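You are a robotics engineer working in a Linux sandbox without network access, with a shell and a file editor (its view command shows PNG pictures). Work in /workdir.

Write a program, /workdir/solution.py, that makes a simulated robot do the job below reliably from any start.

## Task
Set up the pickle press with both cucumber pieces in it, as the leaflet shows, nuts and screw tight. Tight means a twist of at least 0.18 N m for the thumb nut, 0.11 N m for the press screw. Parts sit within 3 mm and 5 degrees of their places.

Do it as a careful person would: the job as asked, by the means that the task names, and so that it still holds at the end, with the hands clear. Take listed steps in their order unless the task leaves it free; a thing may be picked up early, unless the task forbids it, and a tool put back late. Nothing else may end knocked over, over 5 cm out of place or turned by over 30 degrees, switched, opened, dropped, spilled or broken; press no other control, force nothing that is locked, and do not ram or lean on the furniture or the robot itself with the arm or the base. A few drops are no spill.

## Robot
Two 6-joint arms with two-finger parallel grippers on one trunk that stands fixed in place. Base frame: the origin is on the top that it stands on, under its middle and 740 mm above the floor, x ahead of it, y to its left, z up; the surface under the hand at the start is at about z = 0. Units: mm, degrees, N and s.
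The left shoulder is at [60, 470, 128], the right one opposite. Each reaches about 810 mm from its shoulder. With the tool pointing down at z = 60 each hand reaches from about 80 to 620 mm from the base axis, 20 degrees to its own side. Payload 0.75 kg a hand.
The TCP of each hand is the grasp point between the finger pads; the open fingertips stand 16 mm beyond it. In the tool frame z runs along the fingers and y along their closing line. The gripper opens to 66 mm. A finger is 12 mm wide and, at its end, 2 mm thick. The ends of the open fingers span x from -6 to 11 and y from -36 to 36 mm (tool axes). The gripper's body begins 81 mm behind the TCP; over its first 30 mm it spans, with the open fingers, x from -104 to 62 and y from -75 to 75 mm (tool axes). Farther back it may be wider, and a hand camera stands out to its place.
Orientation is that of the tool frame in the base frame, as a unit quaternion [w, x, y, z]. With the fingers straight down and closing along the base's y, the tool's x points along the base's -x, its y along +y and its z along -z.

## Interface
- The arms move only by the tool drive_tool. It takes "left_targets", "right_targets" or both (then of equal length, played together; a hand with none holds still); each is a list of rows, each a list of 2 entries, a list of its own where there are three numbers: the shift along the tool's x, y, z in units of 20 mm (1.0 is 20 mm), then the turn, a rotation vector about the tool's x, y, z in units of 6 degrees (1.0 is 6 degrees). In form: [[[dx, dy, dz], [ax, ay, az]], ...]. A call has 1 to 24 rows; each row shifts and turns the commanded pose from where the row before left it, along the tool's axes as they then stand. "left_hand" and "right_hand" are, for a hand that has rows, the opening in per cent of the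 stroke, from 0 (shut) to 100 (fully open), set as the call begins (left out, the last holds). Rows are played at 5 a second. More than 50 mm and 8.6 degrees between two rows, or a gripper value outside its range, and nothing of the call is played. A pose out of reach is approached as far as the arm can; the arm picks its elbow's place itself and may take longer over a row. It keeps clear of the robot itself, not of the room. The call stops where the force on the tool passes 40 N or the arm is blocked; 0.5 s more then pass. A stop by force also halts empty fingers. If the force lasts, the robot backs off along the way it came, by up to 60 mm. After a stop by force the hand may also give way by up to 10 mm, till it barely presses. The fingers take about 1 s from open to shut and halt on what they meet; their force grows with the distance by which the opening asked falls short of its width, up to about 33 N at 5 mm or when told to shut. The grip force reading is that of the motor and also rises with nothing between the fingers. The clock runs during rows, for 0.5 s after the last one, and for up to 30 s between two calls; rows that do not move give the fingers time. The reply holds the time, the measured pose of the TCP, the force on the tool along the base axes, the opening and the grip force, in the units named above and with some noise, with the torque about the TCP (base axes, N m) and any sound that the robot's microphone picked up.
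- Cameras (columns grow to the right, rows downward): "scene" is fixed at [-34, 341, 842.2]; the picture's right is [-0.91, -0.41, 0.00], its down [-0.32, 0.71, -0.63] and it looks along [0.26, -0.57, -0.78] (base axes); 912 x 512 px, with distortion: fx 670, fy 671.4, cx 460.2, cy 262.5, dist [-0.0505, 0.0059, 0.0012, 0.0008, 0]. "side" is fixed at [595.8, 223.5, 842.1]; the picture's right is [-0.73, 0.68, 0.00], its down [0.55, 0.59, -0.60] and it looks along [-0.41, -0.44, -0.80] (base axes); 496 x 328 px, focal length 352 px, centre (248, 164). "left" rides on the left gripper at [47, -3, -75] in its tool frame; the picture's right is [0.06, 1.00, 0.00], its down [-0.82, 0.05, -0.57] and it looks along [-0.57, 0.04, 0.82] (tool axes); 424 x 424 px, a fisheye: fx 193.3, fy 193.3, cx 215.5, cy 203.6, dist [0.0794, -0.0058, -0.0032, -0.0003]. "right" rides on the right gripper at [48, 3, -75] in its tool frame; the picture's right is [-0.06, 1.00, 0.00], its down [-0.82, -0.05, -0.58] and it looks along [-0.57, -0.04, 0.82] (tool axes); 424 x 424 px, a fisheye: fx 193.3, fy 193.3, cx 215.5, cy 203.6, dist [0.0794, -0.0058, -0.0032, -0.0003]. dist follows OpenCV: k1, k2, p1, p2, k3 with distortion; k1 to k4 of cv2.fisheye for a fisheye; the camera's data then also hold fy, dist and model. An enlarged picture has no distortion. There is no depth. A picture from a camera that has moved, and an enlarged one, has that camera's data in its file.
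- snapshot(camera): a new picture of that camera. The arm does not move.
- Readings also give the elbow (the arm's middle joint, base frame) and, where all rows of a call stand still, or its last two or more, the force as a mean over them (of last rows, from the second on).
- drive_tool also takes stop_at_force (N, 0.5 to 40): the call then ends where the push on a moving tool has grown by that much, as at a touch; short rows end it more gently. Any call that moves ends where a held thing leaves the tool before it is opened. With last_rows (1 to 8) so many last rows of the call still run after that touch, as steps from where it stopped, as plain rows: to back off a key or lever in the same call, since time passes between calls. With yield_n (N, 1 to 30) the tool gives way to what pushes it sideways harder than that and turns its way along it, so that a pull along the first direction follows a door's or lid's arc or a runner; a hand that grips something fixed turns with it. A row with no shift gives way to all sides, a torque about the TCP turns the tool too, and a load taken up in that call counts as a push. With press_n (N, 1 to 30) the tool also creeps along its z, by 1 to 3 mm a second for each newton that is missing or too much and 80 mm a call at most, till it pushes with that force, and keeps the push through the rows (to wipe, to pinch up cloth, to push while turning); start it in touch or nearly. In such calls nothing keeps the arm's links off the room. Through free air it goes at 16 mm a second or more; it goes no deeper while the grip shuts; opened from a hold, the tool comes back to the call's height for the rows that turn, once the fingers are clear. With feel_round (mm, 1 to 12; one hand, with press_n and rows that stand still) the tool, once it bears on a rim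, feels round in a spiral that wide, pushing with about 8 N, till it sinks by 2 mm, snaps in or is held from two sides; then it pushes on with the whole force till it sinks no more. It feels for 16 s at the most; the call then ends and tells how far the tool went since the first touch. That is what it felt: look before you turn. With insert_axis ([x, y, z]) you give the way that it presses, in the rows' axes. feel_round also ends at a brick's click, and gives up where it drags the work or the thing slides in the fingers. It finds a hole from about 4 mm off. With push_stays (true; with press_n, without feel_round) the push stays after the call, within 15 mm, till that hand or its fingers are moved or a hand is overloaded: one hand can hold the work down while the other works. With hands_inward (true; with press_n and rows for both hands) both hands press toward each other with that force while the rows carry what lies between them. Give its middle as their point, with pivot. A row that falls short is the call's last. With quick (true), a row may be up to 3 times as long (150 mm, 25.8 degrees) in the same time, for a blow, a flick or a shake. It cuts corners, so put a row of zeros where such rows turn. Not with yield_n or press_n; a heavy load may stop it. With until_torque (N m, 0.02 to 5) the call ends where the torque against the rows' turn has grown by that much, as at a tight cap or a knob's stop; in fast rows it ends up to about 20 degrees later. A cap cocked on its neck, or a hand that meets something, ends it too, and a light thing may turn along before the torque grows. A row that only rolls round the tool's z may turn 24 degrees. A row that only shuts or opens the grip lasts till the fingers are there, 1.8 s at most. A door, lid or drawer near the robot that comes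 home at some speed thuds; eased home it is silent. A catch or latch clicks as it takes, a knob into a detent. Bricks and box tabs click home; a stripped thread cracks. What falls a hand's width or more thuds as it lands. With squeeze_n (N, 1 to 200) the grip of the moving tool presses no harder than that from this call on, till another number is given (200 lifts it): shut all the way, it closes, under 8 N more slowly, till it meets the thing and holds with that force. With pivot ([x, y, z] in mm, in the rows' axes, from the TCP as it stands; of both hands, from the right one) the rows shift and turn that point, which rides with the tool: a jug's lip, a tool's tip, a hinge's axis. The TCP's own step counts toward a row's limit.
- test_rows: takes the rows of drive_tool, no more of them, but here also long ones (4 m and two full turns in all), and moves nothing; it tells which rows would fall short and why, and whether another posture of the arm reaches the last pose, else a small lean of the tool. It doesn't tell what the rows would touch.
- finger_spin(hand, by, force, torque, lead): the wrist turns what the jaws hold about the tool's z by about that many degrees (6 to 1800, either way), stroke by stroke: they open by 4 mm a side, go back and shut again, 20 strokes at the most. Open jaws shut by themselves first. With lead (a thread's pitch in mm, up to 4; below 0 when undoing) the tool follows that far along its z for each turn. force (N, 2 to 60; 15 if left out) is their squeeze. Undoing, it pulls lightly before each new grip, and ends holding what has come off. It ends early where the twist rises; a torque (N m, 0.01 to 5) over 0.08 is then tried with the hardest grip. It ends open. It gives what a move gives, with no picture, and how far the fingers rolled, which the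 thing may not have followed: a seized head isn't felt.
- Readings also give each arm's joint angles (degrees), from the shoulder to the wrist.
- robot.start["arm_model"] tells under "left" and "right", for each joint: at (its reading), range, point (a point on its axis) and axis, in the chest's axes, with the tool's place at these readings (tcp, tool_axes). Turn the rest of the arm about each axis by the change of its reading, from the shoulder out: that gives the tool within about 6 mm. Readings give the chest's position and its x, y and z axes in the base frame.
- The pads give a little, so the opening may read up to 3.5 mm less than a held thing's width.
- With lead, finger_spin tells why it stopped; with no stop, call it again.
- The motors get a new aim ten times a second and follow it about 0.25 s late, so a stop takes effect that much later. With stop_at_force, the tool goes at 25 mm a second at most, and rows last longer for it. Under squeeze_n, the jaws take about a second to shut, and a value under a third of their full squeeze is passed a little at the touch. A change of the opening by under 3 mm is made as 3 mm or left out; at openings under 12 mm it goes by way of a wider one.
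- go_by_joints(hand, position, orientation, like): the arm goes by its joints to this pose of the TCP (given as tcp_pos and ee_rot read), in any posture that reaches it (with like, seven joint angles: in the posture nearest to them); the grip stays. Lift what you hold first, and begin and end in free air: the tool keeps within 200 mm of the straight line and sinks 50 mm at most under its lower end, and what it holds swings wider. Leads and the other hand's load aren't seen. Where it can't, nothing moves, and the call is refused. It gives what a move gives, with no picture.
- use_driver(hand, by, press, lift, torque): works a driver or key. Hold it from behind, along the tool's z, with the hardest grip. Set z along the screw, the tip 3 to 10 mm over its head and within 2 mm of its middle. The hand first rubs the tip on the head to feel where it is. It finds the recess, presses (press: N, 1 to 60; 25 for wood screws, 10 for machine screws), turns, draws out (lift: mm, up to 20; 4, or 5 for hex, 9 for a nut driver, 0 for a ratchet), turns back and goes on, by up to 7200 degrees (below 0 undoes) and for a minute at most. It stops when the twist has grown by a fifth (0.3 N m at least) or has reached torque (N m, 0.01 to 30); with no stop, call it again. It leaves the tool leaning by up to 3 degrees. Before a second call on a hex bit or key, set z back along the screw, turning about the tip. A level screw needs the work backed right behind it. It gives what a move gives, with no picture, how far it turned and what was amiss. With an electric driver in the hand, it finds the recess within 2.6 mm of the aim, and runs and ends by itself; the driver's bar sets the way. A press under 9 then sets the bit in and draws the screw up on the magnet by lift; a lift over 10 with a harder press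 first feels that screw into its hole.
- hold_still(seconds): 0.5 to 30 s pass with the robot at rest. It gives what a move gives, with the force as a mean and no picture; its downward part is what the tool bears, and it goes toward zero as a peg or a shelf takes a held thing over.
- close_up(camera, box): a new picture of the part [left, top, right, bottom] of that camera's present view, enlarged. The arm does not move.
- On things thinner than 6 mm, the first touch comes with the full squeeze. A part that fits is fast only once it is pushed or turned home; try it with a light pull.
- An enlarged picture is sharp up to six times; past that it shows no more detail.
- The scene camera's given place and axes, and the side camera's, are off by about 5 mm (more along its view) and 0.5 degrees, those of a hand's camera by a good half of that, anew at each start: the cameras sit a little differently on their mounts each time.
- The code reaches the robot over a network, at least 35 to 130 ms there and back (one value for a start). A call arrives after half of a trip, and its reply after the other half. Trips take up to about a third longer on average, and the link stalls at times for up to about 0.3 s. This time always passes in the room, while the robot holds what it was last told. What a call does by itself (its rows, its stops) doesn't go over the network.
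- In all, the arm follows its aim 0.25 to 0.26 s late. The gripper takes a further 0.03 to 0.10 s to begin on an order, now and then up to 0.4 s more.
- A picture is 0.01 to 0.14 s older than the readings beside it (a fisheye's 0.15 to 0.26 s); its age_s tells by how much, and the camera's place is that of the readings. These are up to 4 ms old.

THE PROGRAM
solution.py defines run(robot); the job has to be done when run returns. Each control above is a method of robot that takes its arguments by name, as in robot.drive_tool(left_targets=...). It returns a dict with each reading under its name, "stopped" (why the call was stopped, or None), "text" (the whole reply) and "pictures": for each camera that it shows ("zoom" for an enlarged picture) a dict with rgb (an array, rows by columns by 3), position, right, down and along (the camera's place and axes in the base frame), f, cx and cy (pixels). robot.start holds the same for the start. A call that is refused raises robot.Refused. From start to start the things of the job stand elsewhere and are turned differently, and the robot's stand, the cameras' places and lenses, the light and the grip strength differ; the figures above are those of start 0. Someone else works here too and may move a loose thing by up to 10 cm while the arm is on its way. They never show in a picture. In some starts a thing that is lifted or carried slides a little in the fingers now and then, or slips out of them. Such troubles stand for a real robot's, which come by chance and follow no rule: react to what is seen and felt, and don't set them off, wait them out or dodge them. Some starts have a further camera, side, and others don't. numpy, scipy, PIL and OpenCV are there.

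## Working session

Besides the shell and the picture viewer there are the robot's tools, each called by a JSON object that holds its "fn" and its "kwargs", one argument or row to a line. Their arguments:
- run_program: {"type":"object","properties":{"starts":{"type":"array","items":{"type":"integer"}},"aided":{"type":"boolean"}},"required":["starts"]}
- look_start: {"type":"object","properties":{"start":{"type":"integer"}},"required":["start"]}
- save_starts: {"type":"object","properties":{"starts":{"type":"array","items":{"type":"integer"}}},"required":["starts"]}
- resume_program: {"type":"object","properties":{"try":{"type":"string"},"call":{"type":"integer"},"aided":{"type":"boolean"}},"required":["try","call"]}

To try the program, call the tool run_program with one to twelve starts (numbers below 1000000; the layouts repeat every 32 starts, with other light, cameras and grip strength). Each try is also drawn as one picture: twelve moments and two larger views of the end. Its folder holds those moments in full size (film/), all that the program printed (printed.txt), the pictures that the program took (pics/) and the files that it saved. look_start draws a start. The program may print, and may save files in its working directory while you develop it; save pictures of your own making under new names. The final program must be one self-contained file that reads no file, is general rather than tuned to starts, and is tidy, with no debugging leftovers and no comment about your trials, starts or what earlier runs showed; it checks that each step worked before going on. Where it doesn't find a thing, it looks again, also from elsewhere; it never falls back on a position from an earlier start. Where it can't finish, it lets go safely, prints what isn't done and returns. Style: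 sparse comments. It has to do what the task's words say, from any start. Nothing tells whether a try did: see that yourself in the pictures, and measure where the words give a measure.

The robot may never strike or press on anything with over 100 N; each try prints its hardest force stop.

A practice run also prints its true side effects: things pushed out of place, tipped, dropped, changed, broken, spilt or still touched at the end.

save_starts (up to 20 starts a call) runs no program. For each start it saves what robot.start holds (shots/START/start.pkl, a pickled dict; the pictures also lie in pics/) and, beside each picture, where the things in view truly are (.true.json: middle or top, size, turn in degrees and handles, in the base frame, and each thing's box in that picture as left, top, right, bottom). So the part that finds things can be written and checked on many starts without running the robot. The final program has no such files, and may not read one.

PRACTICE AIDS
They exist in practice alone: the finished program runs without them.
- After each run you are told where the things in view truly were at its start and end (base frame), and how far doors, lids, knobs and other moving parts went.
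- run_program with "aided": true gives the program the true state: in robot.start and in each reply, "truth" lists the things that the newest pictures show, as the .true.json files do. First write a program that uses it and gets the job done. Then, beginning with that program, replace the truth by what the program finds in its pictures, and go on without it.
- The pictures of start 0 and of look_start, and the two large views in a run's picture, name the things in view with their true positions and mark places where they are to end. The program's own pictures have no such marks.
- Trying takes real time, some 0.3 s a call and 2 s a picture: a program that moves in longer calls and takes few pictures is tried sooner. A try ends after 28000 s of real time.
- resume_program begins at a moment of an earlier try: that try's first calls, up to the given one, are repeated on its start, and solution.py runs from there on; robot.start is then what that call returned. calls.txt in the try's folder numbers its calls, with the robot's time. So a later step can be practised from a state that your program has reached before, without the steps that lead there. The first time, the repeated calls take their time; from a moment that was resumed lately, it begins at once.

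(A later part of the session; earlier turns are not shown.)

{"fn": "run_program", "kwargs": {
  "starts": [172,173,174,175,176,177,178,179,180,181,182,183]
}}

```text
start 172: the program ran to its end; ended at 791 s after 497 calls; force stops 0; side effects: none; picture: runs/062_start172/film.png
truly, at the start (base frame, mm): enamel dish middle [480.0, 190.0, 25.0], turned 110.0 degrees; cucumber piece middle [333.0, 109.0, 21.0], turned -83.0 degrees; cucumber piece middle [149.0, 36.0, 15.0], turned 49.0 degrees; drop lid middle [423.0, -467.0, 15.0], turned 155.0 degrees; yoke bar middle [270.0, -140.0, 8.0], turned -101.0 degrees; thumb nut middle [190.0, -467.0, 8.0], turned 66.0 degrees; thumb nut middle [187.0, -326.0, 8.0], turned -158.0 degrees; press screw middle [158.0, -88.0, 21.0], turned 14.0 degrees; bamboo board middle [331.0, 64.0, 5.0], turned -95.0 degrees; new cartridge middle [335.0, 300.0, 38.0], turned 90.0 degrees; press frame middle [395.0, -120.0, 62.0], turned -90.0 degrees; screw stand middle [300.0, -298.0, 11.0], turned -90.0 degrees; leaflet middle [594.0, -141.0, 133.0], turned -92.0 degrees; lock knob middle [355.0, 470.0, 159.0], turned -90.0 degrees; sealing collar middle [355.0, 470.0, 116.0], turned -90.0 degrees; filter housing middle [355.0, 470.0, 87.0], turned 90.0 degrees
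truly, at the end (base frame, mm): enamel dish middle [383.0, -123.0, 47.0], turned 94.0 degrees; cucumber piece middle [360.0, -124.0, 41.0], turned -86.0 degrees; cucumber piece middle [408.0, -119.0, 41.0], turned 94.0 degrees; drop lid middle [384.0, -124.0, 71.0], turned -86.0 degrees; yoke bar middle [384.0, -122.0, 100.0], turned -86.0 degrees; thumb nut middle [378.0, -33.0, 116.0], turned 94.0 degrees; thumb nut middle [391.0, -212.0, 116.0], turned -163.0 degrees; press screw middle [384.0, -122.0, 117.0], turned -172.0 degrees; lock knob middle [355.0, 470.0, 159.0], turned -90.0 degrees; filter housing middle [355.0, 470.0, 87.0], turned 90.0 degrees; stained cartridge middle [355.0, 470.0, 70.0], turned 90.0 degrees; new cartridge middle [335.0, 300.0, 38.0], turned 90.0 degrees; screw stand middle [300.0, -298.0, 11.0], turned -90.0 degrees; steel tray middle [335.0, 660.0, 14.0], turned -90.0 degrees; press frame middle [384.0, -123.0, 62.0], turned -86.0 degrees; leaflet middle [639.0, 500.0, 133.0], turned -84.0 degrees
The pickle press is set up.

start 173: the program ran to its end; ended at 741 s after 453 calls; force stops 0; side effects: none; picture: runs/062_start173/film.png
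truly, at the start (base frame, mm): enamel dish middle [367.0, 150.0, 25.0], turned -87.0 degrees; cucumber piece middle [110.0, 96.0, 15.0], turned 110.0 degrees; cucumber piece middle [248.0, 257.0, 15.0], turned 126.0 degrees; drop lid middle [374.0, -315.0, 15.0], turned 179.0 degrees; yoke bar middle [153.0, -124.0, 8.0], turned 141.0 degrees; thumb nut middle [219.0, -305.0, 8.0], turned 84.0 degrees; thumb nut middle [337.0, -224.0, 8.0], turned -135.0 degrees; press screw middle [251.0, -441.0, 21.0], turned 138.0 degrees; press frame middle [345.0, -70.0, 62.0], turned -90.0 degrees; bamboo board middle [225.0, 145.0, 5.0], turned -90.0 degrees; new cartridge middle [285.0, 350.0, 38.0], turned 90.0 degrees; screw stand middle [250.0, -248.0, 11.0], turned -90.0 degrees; leaflet middle [554.0, -37.0, 133.0], turned -93.0 degrees; lock knob middle [305.0, 520.0, 159.0], turned -90.0 degrees; sealing collar middle [305.0, 520.0, 116.0], turned -90.0 degrees; filter housing middle [305.0, 520.0, 87.0], turned 90.0 degrees
truly, at the end (base frame, mm): enamel dish middle [343.0, -65.0, 47.0], turned -87.0 degrees; cucumber piece middle [322.0, -71.0, 41.0], turned 93.0 degrees; cucumber piece middle [366.0, -66.0, 41.0], turned 93.0 degrees; drop lid middle [343.0, -65.0, 71.0], turned -87.0 degrees; yoke bar middle [344.0, -63.0, 100.0], turned 93.0 degrees; thumb nut middle [348.0, -154.0, 116.0], turned 18.0 degrees; thumb nut middle [338.0, 26.0, 116.0], turned -152.0 degrees; press screw middle [344.0, -63.0, 117.0], turned -47.0 degrees; lock knob middle [305.0, 520.0, 159.0], turned -90.0 degrees; filter housing middle [305.0, 520.0, 87.0], turned 90.0 degrees; stained cartridge middle [305.0, 520.0, 70.0], turned 90.0 degrees; new cartridge middle [285.0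, 350.0, 38.0], turned 90.0 degrees; screw stand middle [250.0, -248.0, 11.0], turned -90.0 degrees; leaflet middle [564.0, 550.0, 133.0], turned -90.0 degrees; bamboo board middle [225.0, 145.0, 5.0], turned -90.0 degrees; steel tray middle [285.0, 710.0, 14.0], turned -90.0 degrees
The pickle press is set up.

start 174: the program ran to its end; ended at 716 s after 454 calls; force stops 0; side effects: none; picture: runs/062_start174/film.png
truly, at the start (base frame, mm): enamel dish middle [389.0, 214.0, 25.0], turned 67.0 degrees; cucumber piece middle [121.0, -57.0, 15.0], turned -87.0 degrees; cucumber piece middle [197.0, 142.0, 21.0], turned -101.0 degrees; drop lid middle [120.0, -284.0, 15.0], turned 98.0 degrees; yoke bar middle [382.0, -320.0, 8.0], turned 89.0 degrees; thumb nut middle [327.0, -243.0, 8.0], turned 162.0 degrees; thumb nut middle [221.0, 44.0, 8.0], turned -33.0 degrees; press screw middle [276.0, -354.0, 21.0], turned 113.0 degrees; bamboo board middle [167.0, 148.0, 5.0], turned -101.0 degrees; press frame middle [345.0, -70.0, 62.0], turned -90.0 degrees; new cartridge middle [285.0, 350.0, 38.0], turned 90.0 degrees; screw stand middle [250.0, -248.0, 11.0], turned -90.0 degrees; leaflet middle [564.0, -70.0, 133.0], turned -90.0 degrees; lock knob middle [305.0, 520.0, 159.0], turned -90.0 degrees; sealing collar middle [305.0, 520.0, 116.0], turned -90.0 degrees; filter housing middle [305.0, 520.0, 87.0], turned 90.0 degrees
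truly, at the end (base frame, mm): enamel dish middle [346.0, -70.0, 47.0], turned 91.0 degrees; cucumber piece middle [368.0, -64.0, 41.0], turned -89.0 degrees; cucumber piece middle [324.0, -70.0, 41.0], turned -89.0 degrees; drop lid middle [346.0, -70.0, 71.0], turned 91.0 degrees; yoke bar middle [346.0, -69.0, 100.0], turned 91.0 degrees; thumb nut middle [347.0, -159.0, 116.0], turned 143.0 degrees; thumb nut middle [344.0, 21.0, 116.0], turned -46.0 degrees; press screw middle [346.0, -69.0, 117.0], turned -55.0 degrees; lock knob middle [305.0, 520.0, 159.0], turned -90.0 degrees; filter housing middle [305.0, 520.0, 87.0], turned 90.0 degrees; new cartridge middle [285.0, 350.0, 38.0], turned 90.0 degrees; stained cartridge middle [305.0, 520.0, 70.0], turned 90.0 degrees; screw stand middle [250.0, -248.0, 11.0], turned -90.0 degrees; leaflet middle [564.0, 550.0, 133.0], turned -90.0 degrees; bamboo board middle [167.0, 148.0, 5.0], turned -101.0 degrees; press frame middle [346.0, -69.0, 62.0], turned -89.0 degrees
The pickle press is set up.

start 175: the program ran to its end; ended at 771 s after 476 calls; force stops 0; side effects: none; picture: runs/062_start175/film.png
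truly, at the start (base frame, mm): enamel dish middle [389.0, 186.0, 25.0], turned -94.0 degrees; cucumber piece middle [107.0, 119.0, 15.0], turned -88.0 degrees; cucumber piece middle [317.0, 166.0, 15.0], turned -78.0 degrees; drop lid middle [366.0, -263.0, 15.0], turned -87.0 degrees; yoke bar middle [245.0, -52.0, 8.0], turned -90.0 degrees; thumb nut middle [168.0, -65.0, 8.0], turned -74.0 degrees; thumb nut middle [99.0, -282.0, 8.0], turned 149.0 degrees; press screw middle [339.0, -407.0, 21.0], turned 142.0 degrees; bamboo board middle [225.0, 137.0, 5.0], turned -72.0 degrees; press frame middle [345.0, -70.0, 62.0], turned -90.0 degrees; screw stand middle [250.0, -248.0, 11.0], turned -90.0 degrees; new cartridge middle [285.0, 350.0, 38.0], turned 90.0 degrees; leaflet middle [567.0, -19.0, 133.0], turned -89.0 degrees; lock knob middle [305.0, 520.0, 159.0], turned -90.0 degrees; sealing collar middle [305.0, 520.0, 116.0], turned -90.0 degrees; filter housing middle [305.0, 520.0, 87.0], turned 90.0 degrees
truly, at the end (base frame, mm): enamel dish middle [345.0, -70.0, 47.0], turned -93.0 degrees; cucumber piece middle [368.0, -75.0, 41.0], turned -93.0 degrees; cucumber piece middle [321.0, -64.0, 41.0], turned -93.0 degrees; drop lid middle [345.0, -70.0, 71.0], turned -93.0 degrees; yoke bar middle [345.0, -72.0, 100.0], turned -93.0 degrees; thumb nut middle [351.0, 19.0, 116.0], turned -84.0 degrees; thumb nut middle [341.0, -161.0, 116.0], turned 72.0 degrees; press screw middle [345.0, -72.0, 117.0], turned -156.0 degrees; lock knob middle [305.0, 520.0, 159.0], turned -90.0 degrees; filter housing middle [305.0, 520.0, 87.0], turned 90.0 degrees; new cartridge middle [285.0, 350.0, 38.0], turned 90.0 degrees; stained cartridge middle [305.0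, 520.0, 70.0], turned 90.0 degrees; screw stand middle [250.0, -248.0, 11.0], turned -90.0 degrees; leaflet middle [563.0, 550.0, 133.0], turned -90.0 degrees; bamboo board middle [225.0, 137.0, 5.0], turned -72.0 degrees; press frame middle [346.0, -71.0, 62.0], turned -93.0 degrees
The pickle press is set up.

start 176: the program ran to its end; ended at 727 s after 441 calls; force stops 0; side effects: none; picture: runs/062_start176/film.png
truly, at the start (base frame, mm): enamel dish middle [371.0, 94.0, 25.0], turned -100.0 degrees; cucumber piece middle [150.0, 34.0, 15.0], turned -177.0 degrees; cucumber piece middle [87.0, 261.0, 15.0], turned -174.0 degrees; drop lid middle [380.0, -459.0, 15.0], turned 46.0 degrees; yoke bar middle [241.0, -134.0, 8.0], turned -87.0 degrees; thumb nut middle [278.0, -452.0, 8.0], turned -131.0 degrees; thumb nut middle [149.0, -90.0, 8.0], turned -112.0 degrees; press screw middle [354.0, -332.0, 21.0], turned -13.0 degrees; press frame middle [345.0, -120.0, 62.0], turned -90.0 degrees; screw stand middle [250.0, -298.0, 11.0], turned -90.0 degrees; new cartridge middle [285.0, 300.0, 38.0], turned 90.0 degrees; bamboo board middle [199.0, 132.0, 5.0], turned -81.0 degrees; leaflet middle [564.0, -119.0, 133.0], turned -90.0 degrees; lock knob middle [305.0, 470.0, 159.0], turned -90.0 degrees; sealing collar middle [305.0, 470.0, 116.0], turned -90.0 degrees; filter housing middle [305.0, 470.0, 87.0], turned 90.0 degrees
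truly, at the end (base frame, mm): enamel dish middle [338.0, -119.0, 47.0], turned -90.0 degrees; cucumber piece middle [363.0, -117.0, 41.0], turned -90.0 degrees; cucumber piece middle [314.0, -116.0, 41.0], turned -90.0 degrees; drop lid middle [338.0, -119.0, 71.0], turned 90.0 degrees; yoke bar middle [337.0, -118.0, 100.0], turned -90.0 degrees; thumb nut middle [338.0, -209.0, 116.0], turned -96.0 degrees; thumb nut middle [337.0, -29.0, 116.0], turned -134.0 degrees; press screw middle [337.0, -118.0, 117.0], turned -162.0 degrees; lock knob middle [305.0, 470.0, 159.0], turned -90.0 degrees; filter housing middle [305.0, 470.0, 87.0], turned 90.0 degrees; stained cartridge middle [305.0, 470.0, 70.0], turned 90.0 degrees; new cartridge middle [285.0, 300.0, 38.0], turned 90.0 degrees; screw stand middle [250.0, -298.0, 11.0], turned -90.0 degrees; leaflet middle [564.0, 500.0, 133.0], turned -90.0 degrees; press frame middle [338.0, -119.0, 62.0], turned -90.0 degrees; steel tray middle [285.0, 660.0, 14.0], turned -90.0 degrees
The pickle press is set up.

start 177: the program ran to its end; ended at 789 s after 457 calls; force stops 3, the hardest at 54 N; side effects: none; picture: runs/062_start177/film.png
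truly, at the start (base frame, mm): enamel dish middle [367.0, 168.0, 25.0], turned -104.0 degrees; cucumber piece middle [145.0, -5.0, 15.0], turned -60.0 degrees; cucumber piece middle [102.0, 187.0, 15.0], turned -115.0 degrees; drop lid middle [465.0, -397.0, 15.0], turned 146.0 degrees; yoke bar middle [50.0, -222.0, 8.0], turned -175.0 degrees; thumb nut middle [218.0, -2.0, 8.0], turned -7.0 degrees; thumb nut middle [159.0, -99.0, 8.0], turned 132.0 degrees; press screw middle [281.0, -278.0, 21.0], turned 67.0 degrees; press frame middle [345.0, -120.0, 62.0], turned -90.0 degrees; screw stand middle [257.0, -318.0, 11.0], turned -86.0 degrees; bamboo board middle [225.0, 95.0, 5.0], turned -90.0 degrees; leaflet middle [559.0, -68.0, 133.0], turned -91.0 degrees; new cartridge middle [285.0, 300.0, 38.0], turned 90.0 degrees; lock knob middle [305.0, 470.0, 159.0], turned -90.0 degrees; sealing collar middle [305.0, 470.0, 116.0], turned -90.0 degrees; filter housing middle [305.0, 470.0, 87.0], turned 90.0 degrees
truly, at the end (base frame, mm): enamel dish middle [336.0, -121.0, 47.0], turned -86.0 degrees; cucumber piece middle [358.0, -118.0, 41.0], turned -88.0 degrees; cucumber piece middle [311.0, -120.0, 41.0], turned 94.0 degrees; drop lid middle [335.0, -122.0, 71.0], turned 94.0 degrees; yoke bar middle [336.0, -121.0, 100.0], turned 94.0 degrees; thumb nut middle [330.0, -31.0, 116.0], turned -23.0 degrees; thumb nut middle [343.0, -211.0, 116.0], turned 80.0 degrees; press screw middle [334.0, -80.0, 129.0], turned 4.0 degrees; lock knob middle [305.0, 470.0, 159.0], turned -90.0 degrees; filter housing middle [305.0, 470.0, 87.0], turned 90.0 degrees; stained cartridge middle [305.0, 470.0, 70.0], turned 90.0 degrees; new cartridge middle [285.0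, 300.0, 38.0], turned 90.0 degrees; screw stand middle [257.0, -318.0, 11.0], turned -86.0 degrees; leaflet middle [564.0, 500.0, 133.0], turned -90.0 degrees; press frame middle [336.0, -121.0, 62.0], turned -86.0 degrees; steel tray middle [285.0, 660.0, 14.0], turned -90.0 degrees
Stopped: the right arm is held up on its way. Not done: tighten the press screw, centre the lid, take the hands away.

start 178: the program ran to its end; ended at 896 s after 584 calls; force stops 0; side effects: none; picture: runs/062_start178/film.png
truly, at the start (base frame, mm): enamel dish middle [418.0, 191.0, 25.0], turned -99.0 degrees; cucumber piece middle [105.0, -57.0, 15.0], turned -82.0 degrees; cucumber piece middle [281.0, 178.0, 21.0], turned -104.0 degrees; drop lid middle [411.0, -386.0, 15.0], turned -121.0 degrees; yoke bar middle [282.0, -23.0, 8.0], turned -94.0 degrees; thumb nut middle [242.0, -184.0, 8.0], turned 24.0 degrees; thumb nut middle [274.0, -355.0, 8.0], turned -163.0 degrees; press screw middle [177.0, -244.0, 21.0], turned -92.0 degrees; press frame middle [395.0, -70.0, 62.0], turned -90.0 degrees; bamboo board middle [251.0, 185.0, 5.0], turned -104.0 degrees; screw stand middle [300.0, -248.0, 11.0], turned -90.0 degrees; new cartridge middle [335.0, 350.0, 38.0], turned 90.0 degrees; leaflet middle [589.0, -37.0, 133.0], turned -89.0 degrees; lock knob middle [355.0, 520.0, 159.0], turned -90.0 degrees; sealing collar middle [355.0, 520.0, 116.0], turned -90.0 degrees; filter housing middle [355.0, 520.0, 87.0], turned 90.0 degrees
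truly, at the end (base frame, mm): enamel dish middle [385.0, -85.0, 47.0], turned -81.0 degrees; cucumber piece middle [361.0, -85.0, 41.0], turned -81.0 degrees; cucumber piece middle [409.0, -77.0, 41.0], turned -81.0 degrees; drop lid middle [386.0, -85.0, 71.0], turned -81.0 degrees; yoke bar middle [385.0, -85.0, 100.0], turned -81.0 degrees; thumb nut middle [399.0, -174.0, 116.0], turned -43.0 degrees; thumb nut middle [370.0, 4.0, 116.0], turned 154.0 degrees; press screw middle [385.0, -85.0, 117.0], turned -49.0 degrees; new cartridge middle [335.0, 350.0, 38.0], turned 90.0 degrees; screw stand middle [300.0, -248.0, 11.0], turned -90.0 degrees; bamboo board middle [251.0, 185.0, 5.0], turned -104.0 degrees; leaflet middle [614.0, 550.0, 133.0], turned -90.0 degrees; press frame middle [385.0, -85.0, 62.0], turned -81.0 degrees
The pickle press is set up.

start 179: the program ran to its end; ended at 763 s after 455 calls; force stops 0; side effects: none; picture: runs/062_start179/film.png
truly, at the start (base frame, mm): enamel dish middle [425.0, 180.0, 25.0], turned -28.0 degrees; cucumber piece middle [145.0, -124.0, 15.0], turned 110.0 degrees; cucumber piece middle [105.0, 152.0, 21.0], turned 119.0 degrees; drop lid middle [385.0, -280.0, 15.0], turned 96.0 degrees; yoke bar middle [229.0, -59.0, 8.0], turned -99.0 degrees; thumb nut middle [132.0, -331.0, 8.0], turned -131.0 degrees; thumb nut middle [259.0, -361.0, 8.0], turned 80.0 degrees; press screw middle [228.0, -273.0, 16.0], turned 178.0 degrees; screw stand middle [288.0, -245.0, 11.0], turned -63.0 degrees; press frame middle [345.0, -70.0, 62.0], turned -90.0 degrees; bamboo board middle [148.0, 138.0, 5.0], turned -58.0 degrees; leaflet middle [563.0, -120.0, 133.0], turned -88.0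 degrees; new cartridge middle [285.0, 350.0, 38.0], turned 90.0 degrees; lock knob middle [305.0, 520.0, 159.0], turned -90.0 degrees; sealing collar middle [305.0, 520.0, 116.0], turned -90.0 degrees; filter housing middle [305.0, 520.0, 87.0], turned 90.0 degrees
truly, at the end (base frame, mm): enamel dish middle [346.0, -67.0, 47.0], turned -89.0 degrees; cucumber piece middle [369.0, -66.0, 41.0], turned 91.0 degrees; cucumber piece middle [326.0, -66.0, 41.0], turned -89.0 degrees; drop lid middle [347.0, -66.0, 71.0], turned 91.0 degrees; yoke bar middle [347.0, -67.0, 100.0], turned -89.0 degrees; thumb nut middle [345.0, 23.0, 116.0], turned -90.0 degrees; thumb nut middle [348.0, -157.0, 116.0], turned 64.0 degrees; press screw middle [347.0, -67.0, 117.0], turned -94.0 degrees; lock knob middle [305.0, 520.0, 159.0], turned -90.0 degrees; filter housing middle [305.0, 520.0, 87.0], turned 90.0 degrees; stained cartridge middle [305.0, 520.0, 70.0], turned 90.0 degrees; new cartridge middle [285.0, 350.0, 38.0], turned 90.0 degrees; screw stand middle [288.0, -245.0, 11.0], turned -63.0 degrees; leaflet middle [563.0, 550.0, 133.0], turned -90.0 degrees; bamboo board middle [149.0, 138.0, 5.0], turned -58.0 degrees; leaflet middle [563.0, -120.0, 133.0], turned -88.0 degrees
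The pickle press is set up.

start 180: the program ran to its end; ended at 783 s after 497 calls; force stops 0; side effects: none; picture: runs/062_start180/film.png
truly, at the start (base frame, mm): enamel dish middle [437.0, 248.0, 25.0], turned -13.0 degrees; cucumber piece middle [187.0, 299.0, 15.0], turned 11.0 degrees; cucumber piece middle [119.0, 61.0, 15.0], turned -92.0 degrees; drop lid middle [422.0, -342.0, 15.0], turned -3.0 degrees; yoke bar middle [277.0, -32.0, 8.0], turned -82.0 degrees; thumb nut middle [198.0, -341.0, 8.0], turned -154.0 degrees; thumb nut middle [151.0, -250.0, 8.0], turned 76.0 degrees; press screw middle [148.0, -46.0, 21.0], turned 166.0 degrees; bamboo board middle [252.0, 169.0, 5.0], turned -52.0 degrees; screw stand middle [300.0, -248.0, 11.0], turned -90.0 degrees; press frame middle [395.0, -70.0, 62.0], turned -90.0 degrees; new cartridge middle [335.0, 350.0, 38.0], turned 90.0 degrees; leaflet middle [602.0, -59.0, 133.0], turned -89.0 degrees; lock knob middle [355.0, 520.0, 159.0], turned -90.0 degrees; sealing collar middle [355.0, 520.0, 116.0], turned -90.0 degrees; filter housing middle [355.0, 520.0, 87.0], turned 90.0 degrees
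truly, at the end (base frame, mm): enamel dish middle [400.0, -54.0, 47.0], turned -91.0 degrees; cucumber piece middle [424.0, -52.0, 41.0], turned -91.0 degrees; cucumber piece middle [376.0, -53.0, 41.0], turned -91.0 degrees; drop lid middle [401.0, -54.0, 71.0], turned 90.0 degrees; yoke bar middle [402.0, -53.0, 100.0], turned -91.0 degrees; thumb nut middle [399.0, -143.0, 116.0], turned -169.0 degrees; thumb nut middle [402.0, 37.0, 116.0], turned 148.0 degrees; press screw middle [402.0, -53.0, 117.0], turned -163.0 degrees; lock knob middle [355.0, 520.0, 159.0], turned -90.0 degrees; filter housing middle [355.0, 520.0, 87.0], turned 90.0 degrees; new cartridge middle [335.0, 350.0, 38.0], turned 90.0 degrees; stained cartridge middle [355.0, 520.0, 70.0], turned 90.0 degrees; screw stand middle [300.0, -248.0, 11.0], turned -90.0 degrees; bamboo board middle [252.0, 169.0, 5.0], turned -52.0 degrees; leaflet middle [613.0, 550.0, 133.0], turned -90.0 degrees; steel tray middle [335.0, 710.0, 14.0], turned -90.0 degrees
The pickle press is set up.

start 181: the program ran to its end; ended at 850 s after 534 calls; force stops 0; side effects: none; picture: runs/062_start181/film.png
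truly, at the start (base frame, mm): enamel dish middle [352.0, 137.0, 25.0], turned -89.0 degrees; cucumber piece middle [74.0, 211.0, 15.0], turned -80.0 degrees; cucumber piece middle [256.0, 180.0, 21.0], turned 88.0 degrees; drop lid middle [317.0, -396.0, 15.0], turned 78.0 degrees; yoke bar middle [135.0, -47.0, 8.0], turned 87.0 degrees; thumb nut middle [94.0, -290.0, 8.0], turned -1.0 degrees; thumb nut middle [231.0, -405.0, 8.0], turned 73.0 degrees; press screw middle [111.0, -203.0, 21.0], turned 172.0 degrees; bamboo board middle [226.0, 144.0, 5.0], turned -89.0 degrees; press frame middle [345.0, -70.0, 62.0], turned -90.0 degrees; screw stand middle [250.0, -248.0, 11.0], turned -90.0 degrees; leaflet middle [548.0, -14.0, 133.0], turned -84.0 degrees; new cartridge middle [285.0, 350.0, 38.0], turned 90.0 degrees; lock knob middle [305.0, 520.0, 159.0], turned -90.0 degrees; sealing collar middle [305.0, 520.0, 116.0], turned -90.0 degrees; filter housing middle [305.0, 520.0, 87.0], turned 90.0 degrees
truly, at the end (base frame, mm): enamel dish middle [347.0, -65.0, 47.0], turned -90.0 degrees; cucumber piece middle [370.0, -63.0, 41.0], turned -90.0 degrees; cucumber piece middle [324.0, -64.0, 41.0], turned 91.0 degrees; drop lid middle [346.0, -66.0, 71.0], turned 91.0 degrees; yoke bar middle [348.0, -64.0, 100.0], turned 90.0 degrees; thumb nut middle [347.0, 26.0, 116.0], turned -47.0 degrees; thumb nut middle [348.0, -154.0, 116.0], turned 63.0 degrees; press screw middle [348.0, -64.0, 117.0], turned 127.0 degrees; lock knob middle [305.0, 520.0, 159.0], turned -90.0 degrees; filter housing middle [305.0, 520.0, 87.0], turned 90.0 degrees; stained cartridge middle [305.0, 520.0, 70.0], turned 90.0 degrees; new cartridge middle [285.0, 350.0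, 38.0], turned 90.0 degrees; screw stand middle [250.0, -248.0, 11.0], turned -90.0 degrees; leaflet middle [563.0, 550.0, 133.0], turned -90.0 degrees; bamboo board middle [226.0, 144.0, 4.0], turned -89.0 degrees; press frame middle [347.0, -64.0, 62.0], turned -90.0 degrees
The pickle press is set up.

start 182: the program ran to its end; ended at 870 s after 558 calls; force stops 0; side effects: none; picture: runs/062_start182/film.png
truly, at the start (base frame, mm): enamel dish middle [416.0, 164.0, 25.0], turned 85.0 degrees; cucumber piece middle [144.0, 121.0, 15.0], turned -66.0 degrees; cucumber piece middle [243.0, -49.0, 15.0], turned -50.0 degrees; drop lid middle [282.0, -460.0, 15.0], turned 91.0 degrees; yoke bar middle [246.0, -317.0, 8.0], turned 180.0 degrees; thumb nut middle [447.0, -326.0, 8.0], turned -62.0 degrees; thumb nut middle [190.0, -244.0, 8.0], turned -156.0 degrees; press screw middle [403.0, -243.0, 21.0], turned 73.0 degrees; press frame middle [395.0, -70.0, 62.0], turned -90.0 degrees; bamboo board middle [275.0, 145.0, 5.0], turned -90.0 degrees; screw stand middle [300.0, -248.0, 11.0], turned -90.0 degrees; leaflet middle [592.0, -160.0, 133.0], turned -91.0 degrees; new cartridge middle [335.0, 350.0, 38.0], turned 90.0 degrees
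truly, at the end (base frame, mm): enamel dish middle [398.0, -68.0, 47.0], turned 90.0 degrees; cucumber piece middle [375.0, -66.0, 41.0], turned -91.0 degrees; cucumber piece middle [422.0, -66.0, 41.0], turned -91.0 degrees; drop lid middle [398.0, -67.0, 71.0], turned 90.0 degrees; yoke bar middle [398.0, -69.0, 100.0], turned -90.0 degrees; thumb nut middle [397.0, 22.0, 116.0], turned -89.0 degrees; thumb nut middle [396.0, -158.0, 116.0], turned 158.0 degrees; press screw middle [398.0, -69.0, 117.0], turned -154.0 degrees; filter housing middle [355.0, 520.0, 87.0], turned 90.0 degrees; new cartridge middle [335.0, 350.0, 38.0], turned 90.0 degrees; screw stand middle [300.0, -248.0, 11.0], turned -90.0 degrees; bamboo board middle [275.0, 145.0, 5.0], turned -90.0 degrees; leaflet middle [614.0, 550.0, 133.0], turned -90.0 degrees; leaflet middle [592.0, -160.0, 133.0], turned -91.0 degrees; press frame middle [397.0, -68.0, 62.0], turned -90.0 degrees
The pickle press is set up.

start 183: the program ran to its end; ended at 836 s after 511 calls; force stops 0; side effects: none; picture: runs/062_start183/film.png
truly, at the start (base frame, mm): enamel dish middle [471.0, 177.0, 25.0], turned -86.0 degrees; cucumber piece middle [176.0, -42.0, 15.0], turned 144.0 degrees; cucumber piece middle [405.0, 171.0, 15.0], turned -80.0 degrees; drop lid middle [480.0, -443.0, 15.0], turned 155.0 degrees; yoke bar middle [272.0, -141.0, 8.0], turned -88.0 degrees; thumb nut middle [129.0, -353.0, 8.0], turned -141.0 degrees; thumb nut middle [147.0, -116.0, 8.0], turned 163.0 degrees; press screw middle [387.0, -305.0, 21.0], turned 171.0 degrees; bamboo board middle [320.0, 137.0, 5.0], turned -82.0 degrees; press frame middle [395.0, -120.0, 62.0], turned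 -90.0 degrees; new cartridge middle [335.0, 300.0, 38.0], turned 90.0 degrees; screw stand middle [300.0, -298.0, 11.0], turned -90.0 degrees; leaflet middle [614.0, -120.0, 133.0], turned -90.0 degrees; lock knob middle [355.0, 470.0, 159.0], turned -90.0 degrees; sealing collar middle [355.0, 470.0, 116.0], turned -90.0 degrees; filter housing middle [355.0, 470.0, 87.0], turned 90.0 degrees
truly, at the end (base frame, mm): enamel dish middle [381.0, -121.0, 47.0], turned -88.0 degrees; cucumber piece middle [404.0, -115.0, 41.0], turned 92.0 degrees; cucumber piece middle [356.0, -120.0, 41.0], turned -88.0 degrees; drop lid middle [381.0, -121.0, 71.0], turned -88.0 degrees; yoke bar middle [380.0, -120.0, 100.0], turned -88.0 degrees; thumb nut middle [377.0, -31.0, 116.0], turned -93.0 degrees; thumb nut middle [384.0, -210.0, 116.0], turned 47.0 degrees; press screw middle [380.0, -120.0, 117.0], turned -173.0 degrees; lock knob middle [355.0, 470.0, 159.0], turned -90.0 degrees; filter housing middle [355.0, 470.0, 87.0], turned 90.0 degrees; new cartridge middle [335.0, 300.0, 38.0], turned 90.0 degrees; screw stand middle [300.0, -298.0, 11.0], turned -90.0 degrees; bamboo board middle [320.0, 137.0, 5.0], turned -82.0 degrees; leaflet middle [614.0, 500.0, 133.0], turned -90.0 degrees; press frame middle [380.0, -121.0, 62.0], turned -88.0 degrees
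The pickle press is set up.
```

```bash
cd /workdir; ls runs/062_start177; cat runs/062_start177/printed.txt; wc -l runs/062_start177/calls.txt; tail -70 runs/062_start177/calls.txt | cut -c1-260
```

```text
calls.txt
film
film.png
pics
printed.txt
solution.py
Stopped: the right arm is held up on its way. Not done: tighten the press screw, centre the lid, take the hands away.
457 runs/062_start177/calls.txt
388 648.9 s drive_tool
389 649.9 s drive_tool
390 653.8 s drive_tool
391 657.8 s drive_tool
392 658.0 s snapshot
393 659.0 s drive_tool
394 660.2 s drive_tool
395 661.6 s drive_tool
396 661.7 s snapshot
397 662.9 s drive_tool
398 664.5 s drive_tool
399 666.1 s drive_tool
400 666.1 s snapshot
401 666.2 s close_up
402 671.8 s drive_tool
403 673.3 s drive_tool
404 673.4 s snapshot
405 677.0 s drive_tool
406 677.1 s snapshot
407 684.1 s drive_tool
408 685.0 s drive_tool
409 685.1 s snapshot
410 685.2 s close_up
411 691.2 s drive_tool
412 692.8 s drive_tool
413 692.8 s snapshot
414 698.6 s drive_tool
415 698.6 s snapshot
416 698.7 s close_up
417 704.0 s drive_tool
418 704.0 s snapshot
419 709.6 s drive_tool
420 709.7 s snapshot
421 716.1 s drive_tool
422 716.2 s snapshot
423 722.6 s drive_tool
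424 725.0 s drive_tool
425 725.0 s snapshot
426 725.1 s close_up
427 726.6 s drive_tool
428 730.2 s drive_tool
429 731.7 s drive_tool
430 734.0 s drive_tool
431 734.1 s snapshot
432 734.1 s close_up
433 740.3 s drive_tool
434 741.1 s drive_tool
435 741.2 s snapshot
436 745.2 s drive_tool
437 750.6 s drive_tool
438 752.0 s drive_tool
439 752.1 s snapshot
440 752.2 s close_up
441 757.1 s drive_tool
442 757.2 s snapshot
443 763.5 s drive_tool
444 767.9 s drive_tool
445 769.6 s drive_tool
446 770.4 s go_by_joints
447 772.6 s drive_tool
448 774.4 s drive_tool
449 775.2 s go_by_joints
450 777.9 s drive_tool
451 779.7 s drive_tool
452 780.6 s drive_tool
453 782.0 s drive_tool
454 782.8 s go_by_joints
455 786.9 s drive_tool
456 787.9 s drive_tool
457 789.0 s drive_tool
```

```bash
cd /workdir; wc -l src/*.py; cat src/85_thread.py src/90_steps.py
```

```text
  263 src/10_geom.py
  208 src/20_parts.py
  147 src/30_fit.py
  128 src/40_find.py
  317 src/50_arm.py
  119 src/60_survey.py
  176 src/70_plan.py
  331 src/80_handle.py
  118 src/85_thread.py
  226 src/90_steps.py
 2033 total


# ---------------------------------------------------------------- turning threads

SWEEP, ROLL_STIFFNESS, TIGHT = 162.0, 0.19, 0.32
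PAD = vec(1.5, 0, 11)  # off the tool's axis, toward the pads' middle, or they squeeze a round part out
ON_THREAD = vec(3, 3, 1.5, 0.3, 0.3, 0.1)

# The pads' height when the part is home and its growth with the part's, the fingers' opening,
# the part's width over its flats, its pitch, its height when home, and how the arm bears down to keep the frame put.
Thread = namedtuple("Thread", "level rise opening width pitch home press")
THREADS = {"nut": Thread(NUT_END + 10.5, 0.6, 44, 25.9, 1.25, NUT_END, 0.7),
           "screw": Thread(SCREW_END, 0.9, 58, 39.4, 4.0, SCREW_END, 1.8)}


class Turner(Handler):
    """Runs a nut or screw down its thread, stroke by stroke."""

    def height(self, thing):
        """How far the part has still to go down."""
        return thing.p[2] - self.room.frame.p[2] - THREADS[thing.kind].home

    def axle(self, arm, thing, roll):
        """The hand's pose on the part, as upright as the arm can reach."""
        thread = THREADS[thing.kind]
        middle = vec(*thing.p[:2], self.room.frame.p[2] + thread.level + thread.rise * max(self.height(thing), -2))
        for lean in range(0, 16, 2):
            T = flat(*middle, heading(middle - arm.shoulder)) @ turn(y=-lean) @ DOWN @ shift(z=-PAD[2])
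            if arm.reaches(shift(z=4) @ T, 2):
                break
        return T @ turn(z=roll - arm.rig.solve(T)[5]) @ shift(-PAD[0])

    @staticmethod
    def seated(arm, thing):
        return -0.9 < arm.width - THREADS[thing.kind].width < 6

    def sight(self, arm, thing):
        """Finds the part on its thread; where it has moved, the frame has gone with it."""
        view, before = arm.look(), flat(*thing.p, 0)
        scanned = scan(view, Thing(thing.kind, before), (), 18, 1.5)
        seen = self.refit([view], thing, [(before, ON_THREAD, 4), (scanned, ON_THREAD, 3)])
        self.move_frame(shift(*(thing.p - before[:3, 3])[:2]))
        return seen

    def regrip(self, arm, thing, roll, squeeze, pull=(0, 0, 0)):
        """Opens, rolls the hand back, looks where the part is and takes it again."""
        opening, loose = THREADS[thing.kind].opening, vec(4, 4, 3.5, 4, 4, 9)
        if not arm.aim_known or (np.abs(arm.miss(self.axle(arm, thing, arm.q[5]), PAD)[0]) > loose).any():
            arm.fingers(opening)
            arm.regain_aim()
            arm.settle(self.axle(arm, thing, arm.q[5]), loose, 3, PAD)
        arm.drive(arm.resting_rows() + [STILL] + arm.rolling_rows(roll - arm.aim[5]) + [STILL], opening)
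        if not self.sight(arm, thing):
            return False
        arm.settle(self.axle(arm, thing, arm.q[5]), vec(1.5, 1.5, 2.5, 2, 2, 9), 4, PAD)
        arm.drive(arm.resting_rows() + [STILL] * 3, 0, squeeze_n=squeeze)
        return arm.drive(arm.resting_rows(THREADS[thing.kind].press, pull) + [STILL]) and self.seated(arm, thing)

    def homeward(self):
        """A pull that keeps the strokes from walking the loose frame away."""
        drift = (self.room.frame.p - self.room.home) * (1, 1, 0)
        return -unit(drift) * np.interp(norm(drift), (0, 9.5, 16, 34), (0, 2.7, 2.7, 9))

    def stroke(self, arm, thing):
        """One sweep of the wrist, slower near the end of the thread; tells whether it met resistance."""
        begin, pitch = arm.q[5], THREADS[thing.kind].pitch
        free = arm.drive(arm.rolling_rows(SWEEP - arm.aim[5], 14 if self.height(thing) < pitch + 1 else 23.5), until_torque=0.12)
        thing.T = shift(z=pitch * (begin - arm.q[5]) / 360) @ thing.T
        return not free and self.seated(arm, thing)

    def tighten(self, arm, thing):
        """Turns on by small steps until the wrist feels the twist; tells whether it did."""
        felt, slack = 0.0, arm.aim[5] - arm.q[5]
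        while arm.aim[5] < 60 and arm.drive(arm.rolling_rows((1.5 * TIGHT - felt) / ROLL_STIFFNESS)) and self.seated(arm, thing):
            felt = max(0, arm.twist + ROLL_STIFFNESS * (arm.aim[5] - arm.q[5] - slack)) / 2
            if felt > TIGHT:
                return True
        return False

    def straddle(self, arm, thing):
        """Brings the open fingers down beside a part that sits on its thread."""
        self.use(arm)
        arm.travel(arm.within_reach(self.axle(arm, thing, -SWEEP) @ shift(z=-HOVER)), OPEN, still=4)
        return self.sight(arm, thing) and arm.go(self.axle(arm, thing, -SWEEP), pace=15)

    def screw_down(self, arm, thing):
        """Turns the part until it is tight; tells whether it came to that."""
        for count in range(12 * self.straddle(arm, thing)):
            if not any(self.regrip(arm, thing, -SWEEP, 12, self.homeward()) for _ in range(2)):
                break
            if self.stroke(arm, thing) or count > 8:
                if any(self.regrip(arm, thing, 0, 200) for _ in range(2)) and self.tighten(arm, thing):
                    return True
        return False

    def ease(self, arm, thing):
        """Undoes a tight part by half a turn, the first bit with the hardest grip."""
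        thread, thing.T = THREADS[thing.kind], shift(z=-self.height(thing)) @ thing.T
        for squeeze, by in ((200, 30), (12, SWEEP)) * self.straddle(arm, thing):
            if any(self.regrip(arm, thing, 0, squeeze) for _ in range(2)):
                arm.drive(arm.rolling_rows(-by, 14))
                thing.T = shift(z=thread.pitch * by / 360) @ thing.T
        self.let_go(arm, thread.width + 2, 18)

    def fasten(self, arm, thing, place):
        """Lets go of a part at the start of its thread and runs it home; tells whether it stayed on the thread."""
        tight = False
        for tries in itertools.count():
            self.let_go(arm, THREADS[thing.kind].width + 2, 18)
            place = shift(z=thing.p[2] - (self.room.frame.T @ place)[2, 3]) @ place
            if norm(self.check(arm, thing, place, ON_THREAD)[:2]) > 6 or self.height(thing) < -14:
                return False
            if tight and self.height(thing) < 4:
                return True
            if tries == 6:
                raise Failed(f"the {thing.kind} does not get tight")
            arm = self.nearer(thing)
            tight = self.screw_down(arm, thing)


# ---------------------------------------------------------------- the leaflet's steps

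BED_Z, LID_Z = DISH_FLOOR + CUCUMBER_R, DISH_FLOOR + 2 * CUCUMBER_R
BEDDED, ROLLED = vec(8, 8, 0.1, 0.1, 0.1, 4), vec(8, 8, 3, 4, 4, 8)


class Job(Turner):
    def one(self, kind):
        return self.room.all(kind)[0]

    def built(self, kind):
        return [t for t in self.placed if t.kind == kind]

    def easiest(self, T, poses, opening, skip):
        """Of poses (cost, pose in the frame T), the easiest one and the arm for it, which is given the room."""
        cost, arm, G = min(((cost + awkwardness(arm, T @ G, opening, skip), arm, G)
                            for arm in self.arms for cost, G in poses), key=lambda o: o[0])
        if cost == np.inf:
            raise Failed(f"no hand can get at the {skip[0].kind}")
        self.use(arm)
        return arm, G

    def seat_dish(self):
        dish = self.one("dish")

        def put(arm, grip, place):
            self.build_in(arm, grip, place, 25, SEAT_TOP - SEAT_Z, FAIR * (0.9, 0.9, 1, 1, 1, 0.6), 8)
            self.let_go(arm, grip.width, 18)
            off = self.check(arm, dish, place)
            return norm(off[:2]) < 2.8 and off[2] < 3 and norm(off[3:]) < 2.5

        self.bring(dish, lambda: halves(self.room.frame.T @ shift(z=SEAT_Z)), put)

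    def in_dish(self, piece):
        x, y, z = apply(inv(self.one("dish").T), piece.p)
        return abs(x) < 20 and abs(y) < 30 and z < BED_Z + 5

    def side(self, piece):
        return np.copysign(1, apply(inv(self.one("dish").T), piece.p)[1])

    def lies_flat(self, arm, piece):
        """Tells whether a piece lies on the dish's floor; that is tried first, or its image in the wall may mislead."""
        side, views = self.side(piece), self.look_back(arm, piece)
        before, dish = piece.T, self.one("dish").T
        beds = [(dish @ shift(0, y * side, BED_Z) @ turn(y=90), BEDDED, 8) for y in (22, 12, 2)]
        if not (self.refit(views, piece, beds) and piece.support > 0.62):
            sunk = shift(z=dish[2, 3] + BED_Z - before[2, 3]) @ before
            if not self.refit(views, piece, [(sunk, ROLLED, 8), (before, ASKEW, 12)]):
                self.search(piece, arm)
        return self.in_dish(piece)

    def make_room(self, piece):
        """Closed fingers roll a piece from the middle of the dish to its wall, or they would dig into it with the next."""
        dish = self.one("dish")
        for _ in range(4):
            (x, y, _), side = apply(inv(dish.T), piece.p), self.side(piece)
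            if abs(y) > 14:
                return
            poses = [(cost, pinch(x, y - 22 * side, DISH_FLOOR + 18, flip, lean)) for flip in (0, 180) for lean, cost in LEANS]
            arm, G = self.easiest(dish.T, poses, 0, [piece, dish])
            arm.travel(arm.within_reach(dish.T @ shift(z=HOVER) @ G), OPEN, still=4)
            self.follow_frame([arm.look()])
            arm.go(dish.T @ shift(z=38) @ G, opening=0, still=5)
            arm.settle(dish.T @ shift(z=35) @ G, FAIR * 1.6)
            arm.go(dish.T @ G, dish.T @ shift(y=27 * side - y) @ G, pace=6, learn=False)
            arm.lift(HOVER, learn=False)
            piece.T = pose(dish.T[:3, 1] * (22 * side - y)) @ piece.T
            self.lies_flat(arm, piece)
        raise Failed("the first cucumber piece leaves no room for the second")

    def load_cucumbers(self):
        dish, pieces = self.one("dish"), self.room.all("cucumber")

        def goals():
            sides = [-self.side(t) for t in self.built("cucumber")] or [-1, 1]
            return [dish.T @ shift(0, 17 * s, BED_Z + 4) @ turn(x=s * roll) @ turn(z=flip) @ turn(y=90)
                    for s in sides for roll in (10, 24, 38) for flip in (0, 180)]

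        def put(arm, grip, place):
            piece = arm.held
            self.build_in(arm, grip, place, 62, 46, FAIR * 1.6, 14)
            y = apply(inv(dish.T), piece.p)[1]
            arm.go(pose(dish.T[:3, 1] * (np.copysign(21, y) - y)) @ arm.T, learn=False)
            self.let_go(arm, grip.width, 5)
            well = self.lies_flat(arm, piece)
            self.placed = [t for t in self.placed if t not in pieces or self.lies_flat(arm, t)]
            return well

        for piece in pieces * 2:
            if piece not in self.placed:
                for first in self.built("cucumber"):
                    self.make_room(first)
                self.bring(piece, goals, put, self.in_dish)
        if len(self.built("cucumber")) < len(pieces):
            raise Failed("the cucumber pieces do not stay in the dish")

    def lay_lid(self):
        dish, lid = self.one("dish"), self.one("lid")
        self.guide = dish

        def put(arm, grip, place):
            self.build_in(arm, grip, place, 35, 17, FAIR, 6, 25)
            arm.settle(shift(*between(lid.T, self.room.frame.T @ place)[:2]) @ arm.T, FINE)
            self.let_go(arm, grip.width)
            off = self.check(arm, lid, place)
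            return norm(off[:2]) < 2.2 and off[2] < 4 and norm(off[3:]) < 5

        self.bring(lid, lambda: halves(dish.T @ shift(z=LID_Z)), put)

    def fit_yoke(self):
        yoke, self.guide = self.one("yoke"), None

        def put(arm, grip, place):
            self.build_in(arm, grip, place, 55, STUD_TOP - SHOULDER_Z, FINE * (1.2, 1.2, 1, 0.7, 0.7, 0.17), 12)
            self.let_go(arm, grip.width)
            off = self.check(arm, yoke, place)
            return norm(off[:2]) < 3 and off[2] < 3 and norm(off[3:]) < 3

        self.bring(yoke, lambda: halves(self.room.frame.T @ shift(z=SHOULDER_Z)), put)

    def tighten_nuts(self):
        frame = self.room.frame
        for nut in self.room.all("nut"):
            def goals():
                sides = [-np.copysign(1, apply(inv(frame.T), t.p)[0]) for t in self.built("nut")] or [-1, 1]
                return [frame.T @ flat(POST_X * s, 0, NUT_START, yaw) for s in sides for yaw in range(0, 360, 45)]

            def put(arm, grip, place):
                self.build_in(arm, grip, place, 30, STUD_TOP - NUT_START, FINE * 1.2, 4.5, 20)
                return self.fasten(arm, nut, place)

            self.bring(nut, goals, put)

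    def tighten_screw(self):
        screw, yoke = self.one("screw"), self.one("yoke")
        self.guide = yoke

        def put(arm, grip, place):
            self.build_in(arm, grip, place, 20, 4.5, FINE * (1.2, 1.2, 1, 2, 2, 2), 2.5)
            return self.fasten(arm, screw, place)

        self.bring(screw, lambda: [yoke.T @ flat(0, 0, SCREW_START - SHOULDER_Z, yaw) for yaw in range(0, 360, 15)], put)

    def lid_astray(self, arm):
        """How far the lid lies from the middle of the dish or of the frame, whichever is more."""
        frame, dish, lid = self.room.frame, self.one("dish"), self.one("lid")
        self.use(arm)
        for yaw in (0, 60, -60, 0):
            T = arm.vantage(lid.p, 170, yaw)
            if T is not None:
                arm.travel(T, OPEN, still=4)
                views = self.close_look(arm, dish)
                if not self.follow_frame(views[:1]):
                    self.find_frame(arm)
                elif self.refit(views, dish, [(dish.T, SEATED, 4)]):
                    spots = (0, 0), (2, 2), (2, -2), (-2, 2), (-2, -2)
                    if self.refit(views, lid, [(dish.T @ shift(x, y, LID_Z), SEATED, 3) for x, y in spots]):
                        return max(apart(lid.T, dish.T), apart(lid.T, frame.T))
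        raise Failed("the lid could not be seen under the yoke")

    def draw_lid(self):
        """The fingertips, astride the yoke, bear on the lid and draw it to the middle."""
        dish, lid = self.one("dish"), self.one("lid")
        poses = [(cost, pinch(x, 0, 8, flip, lean)) for x in (-42, -34, 34, 42) for flip in (0, 180) for lean, cost in LEANS]
        arm, G = self.easiest(lid.T, poses, 54, [lid])
        arm.travel(arm.within_reach(lid.T @ shift(z=HOVER + 15) @ G), 54, still=4)
        self.follow_frame([arm.look()])
        T, way = lid.T @ G, ((dish.p + self.room.frame.p) / 2 - lid.p) * (1, 1, 0)
        arm.go(shift(z=8) @ T, pace=15)
        arm.settle(shift(z=4) @ T, FAIR)
        arm.slide(T, way)
        arm.lift(HOVER + 15, pace=15, learn=False)
        lid.T = pose(way) @ lid.T

    def centre_lid(self):
        """The lid may have rolled aside on the cucumbers; then the screw is eased to set it right."""
        screw, self.guide = self.one("screw"), None
        arm = self.nearer(screw)
        for tries in itertools.count():
            if self.lid_astray(arm) < 1.9 + 0.25 * tries:
                return
            if tries == 3:
                raise Failed("the lid stays off the middle")
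            self.ease(arm, screw)
            with contextlib.suppress(Failed):
                for _ in range(4):
                    if self.lid_astray(arm) < 1.5:
                        break
                    self.draw_lid()
            if not self.fasten(arm, screw, inv(self.room.frame.T) @ screw.T):
                raise Failed("the screw has come off its thread")

    def clear_hands(self):
        for arm in self.arms:
            self.park(arm)

    def abandon(self):
        """Puts down what a hand still holds and takes the hands away."""
        for arm in self.arms:
            try:
                if arm.held:
                    self.put_down(arm, arm.grip)
                arm.held = None
                arm.fingers(OPEN)
                arm.go(arm.within_reach(arm.T @ shift(z=-30)), learn=False)
                self.park(arm)
            except (Failed, Retry, self.robot.Refused) as error:
                print(f"The {arm.name} hand could not be taken away: {error}.")


def run(robot):
    job = Job(robot)
    steps = [("find the parts", job.survey), ("seat the dish", job.seat_dish), ("lay in the cucumbers", job.load_cucumbers),
             ("lay on the lid", job.lay_lid), ("fit the yoke", job.fit_yoke), ("tighten the nuts", job.tighten_nuts),
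             ("tighten the press screw", job.tighten_screw), ("centre the lid", job.centre_lid),
             ("take the hands away", job.clear_hands)]
    for done, (_, step) in enumerate(steps):
        try:
            step()
        except Exception as error:
            print(f"Stopped: {error}. Not done: {', '.join(name for name, _ in steps[done:])}.")
            job.abandon()
            return
    print("The pickle press is set up.")
```

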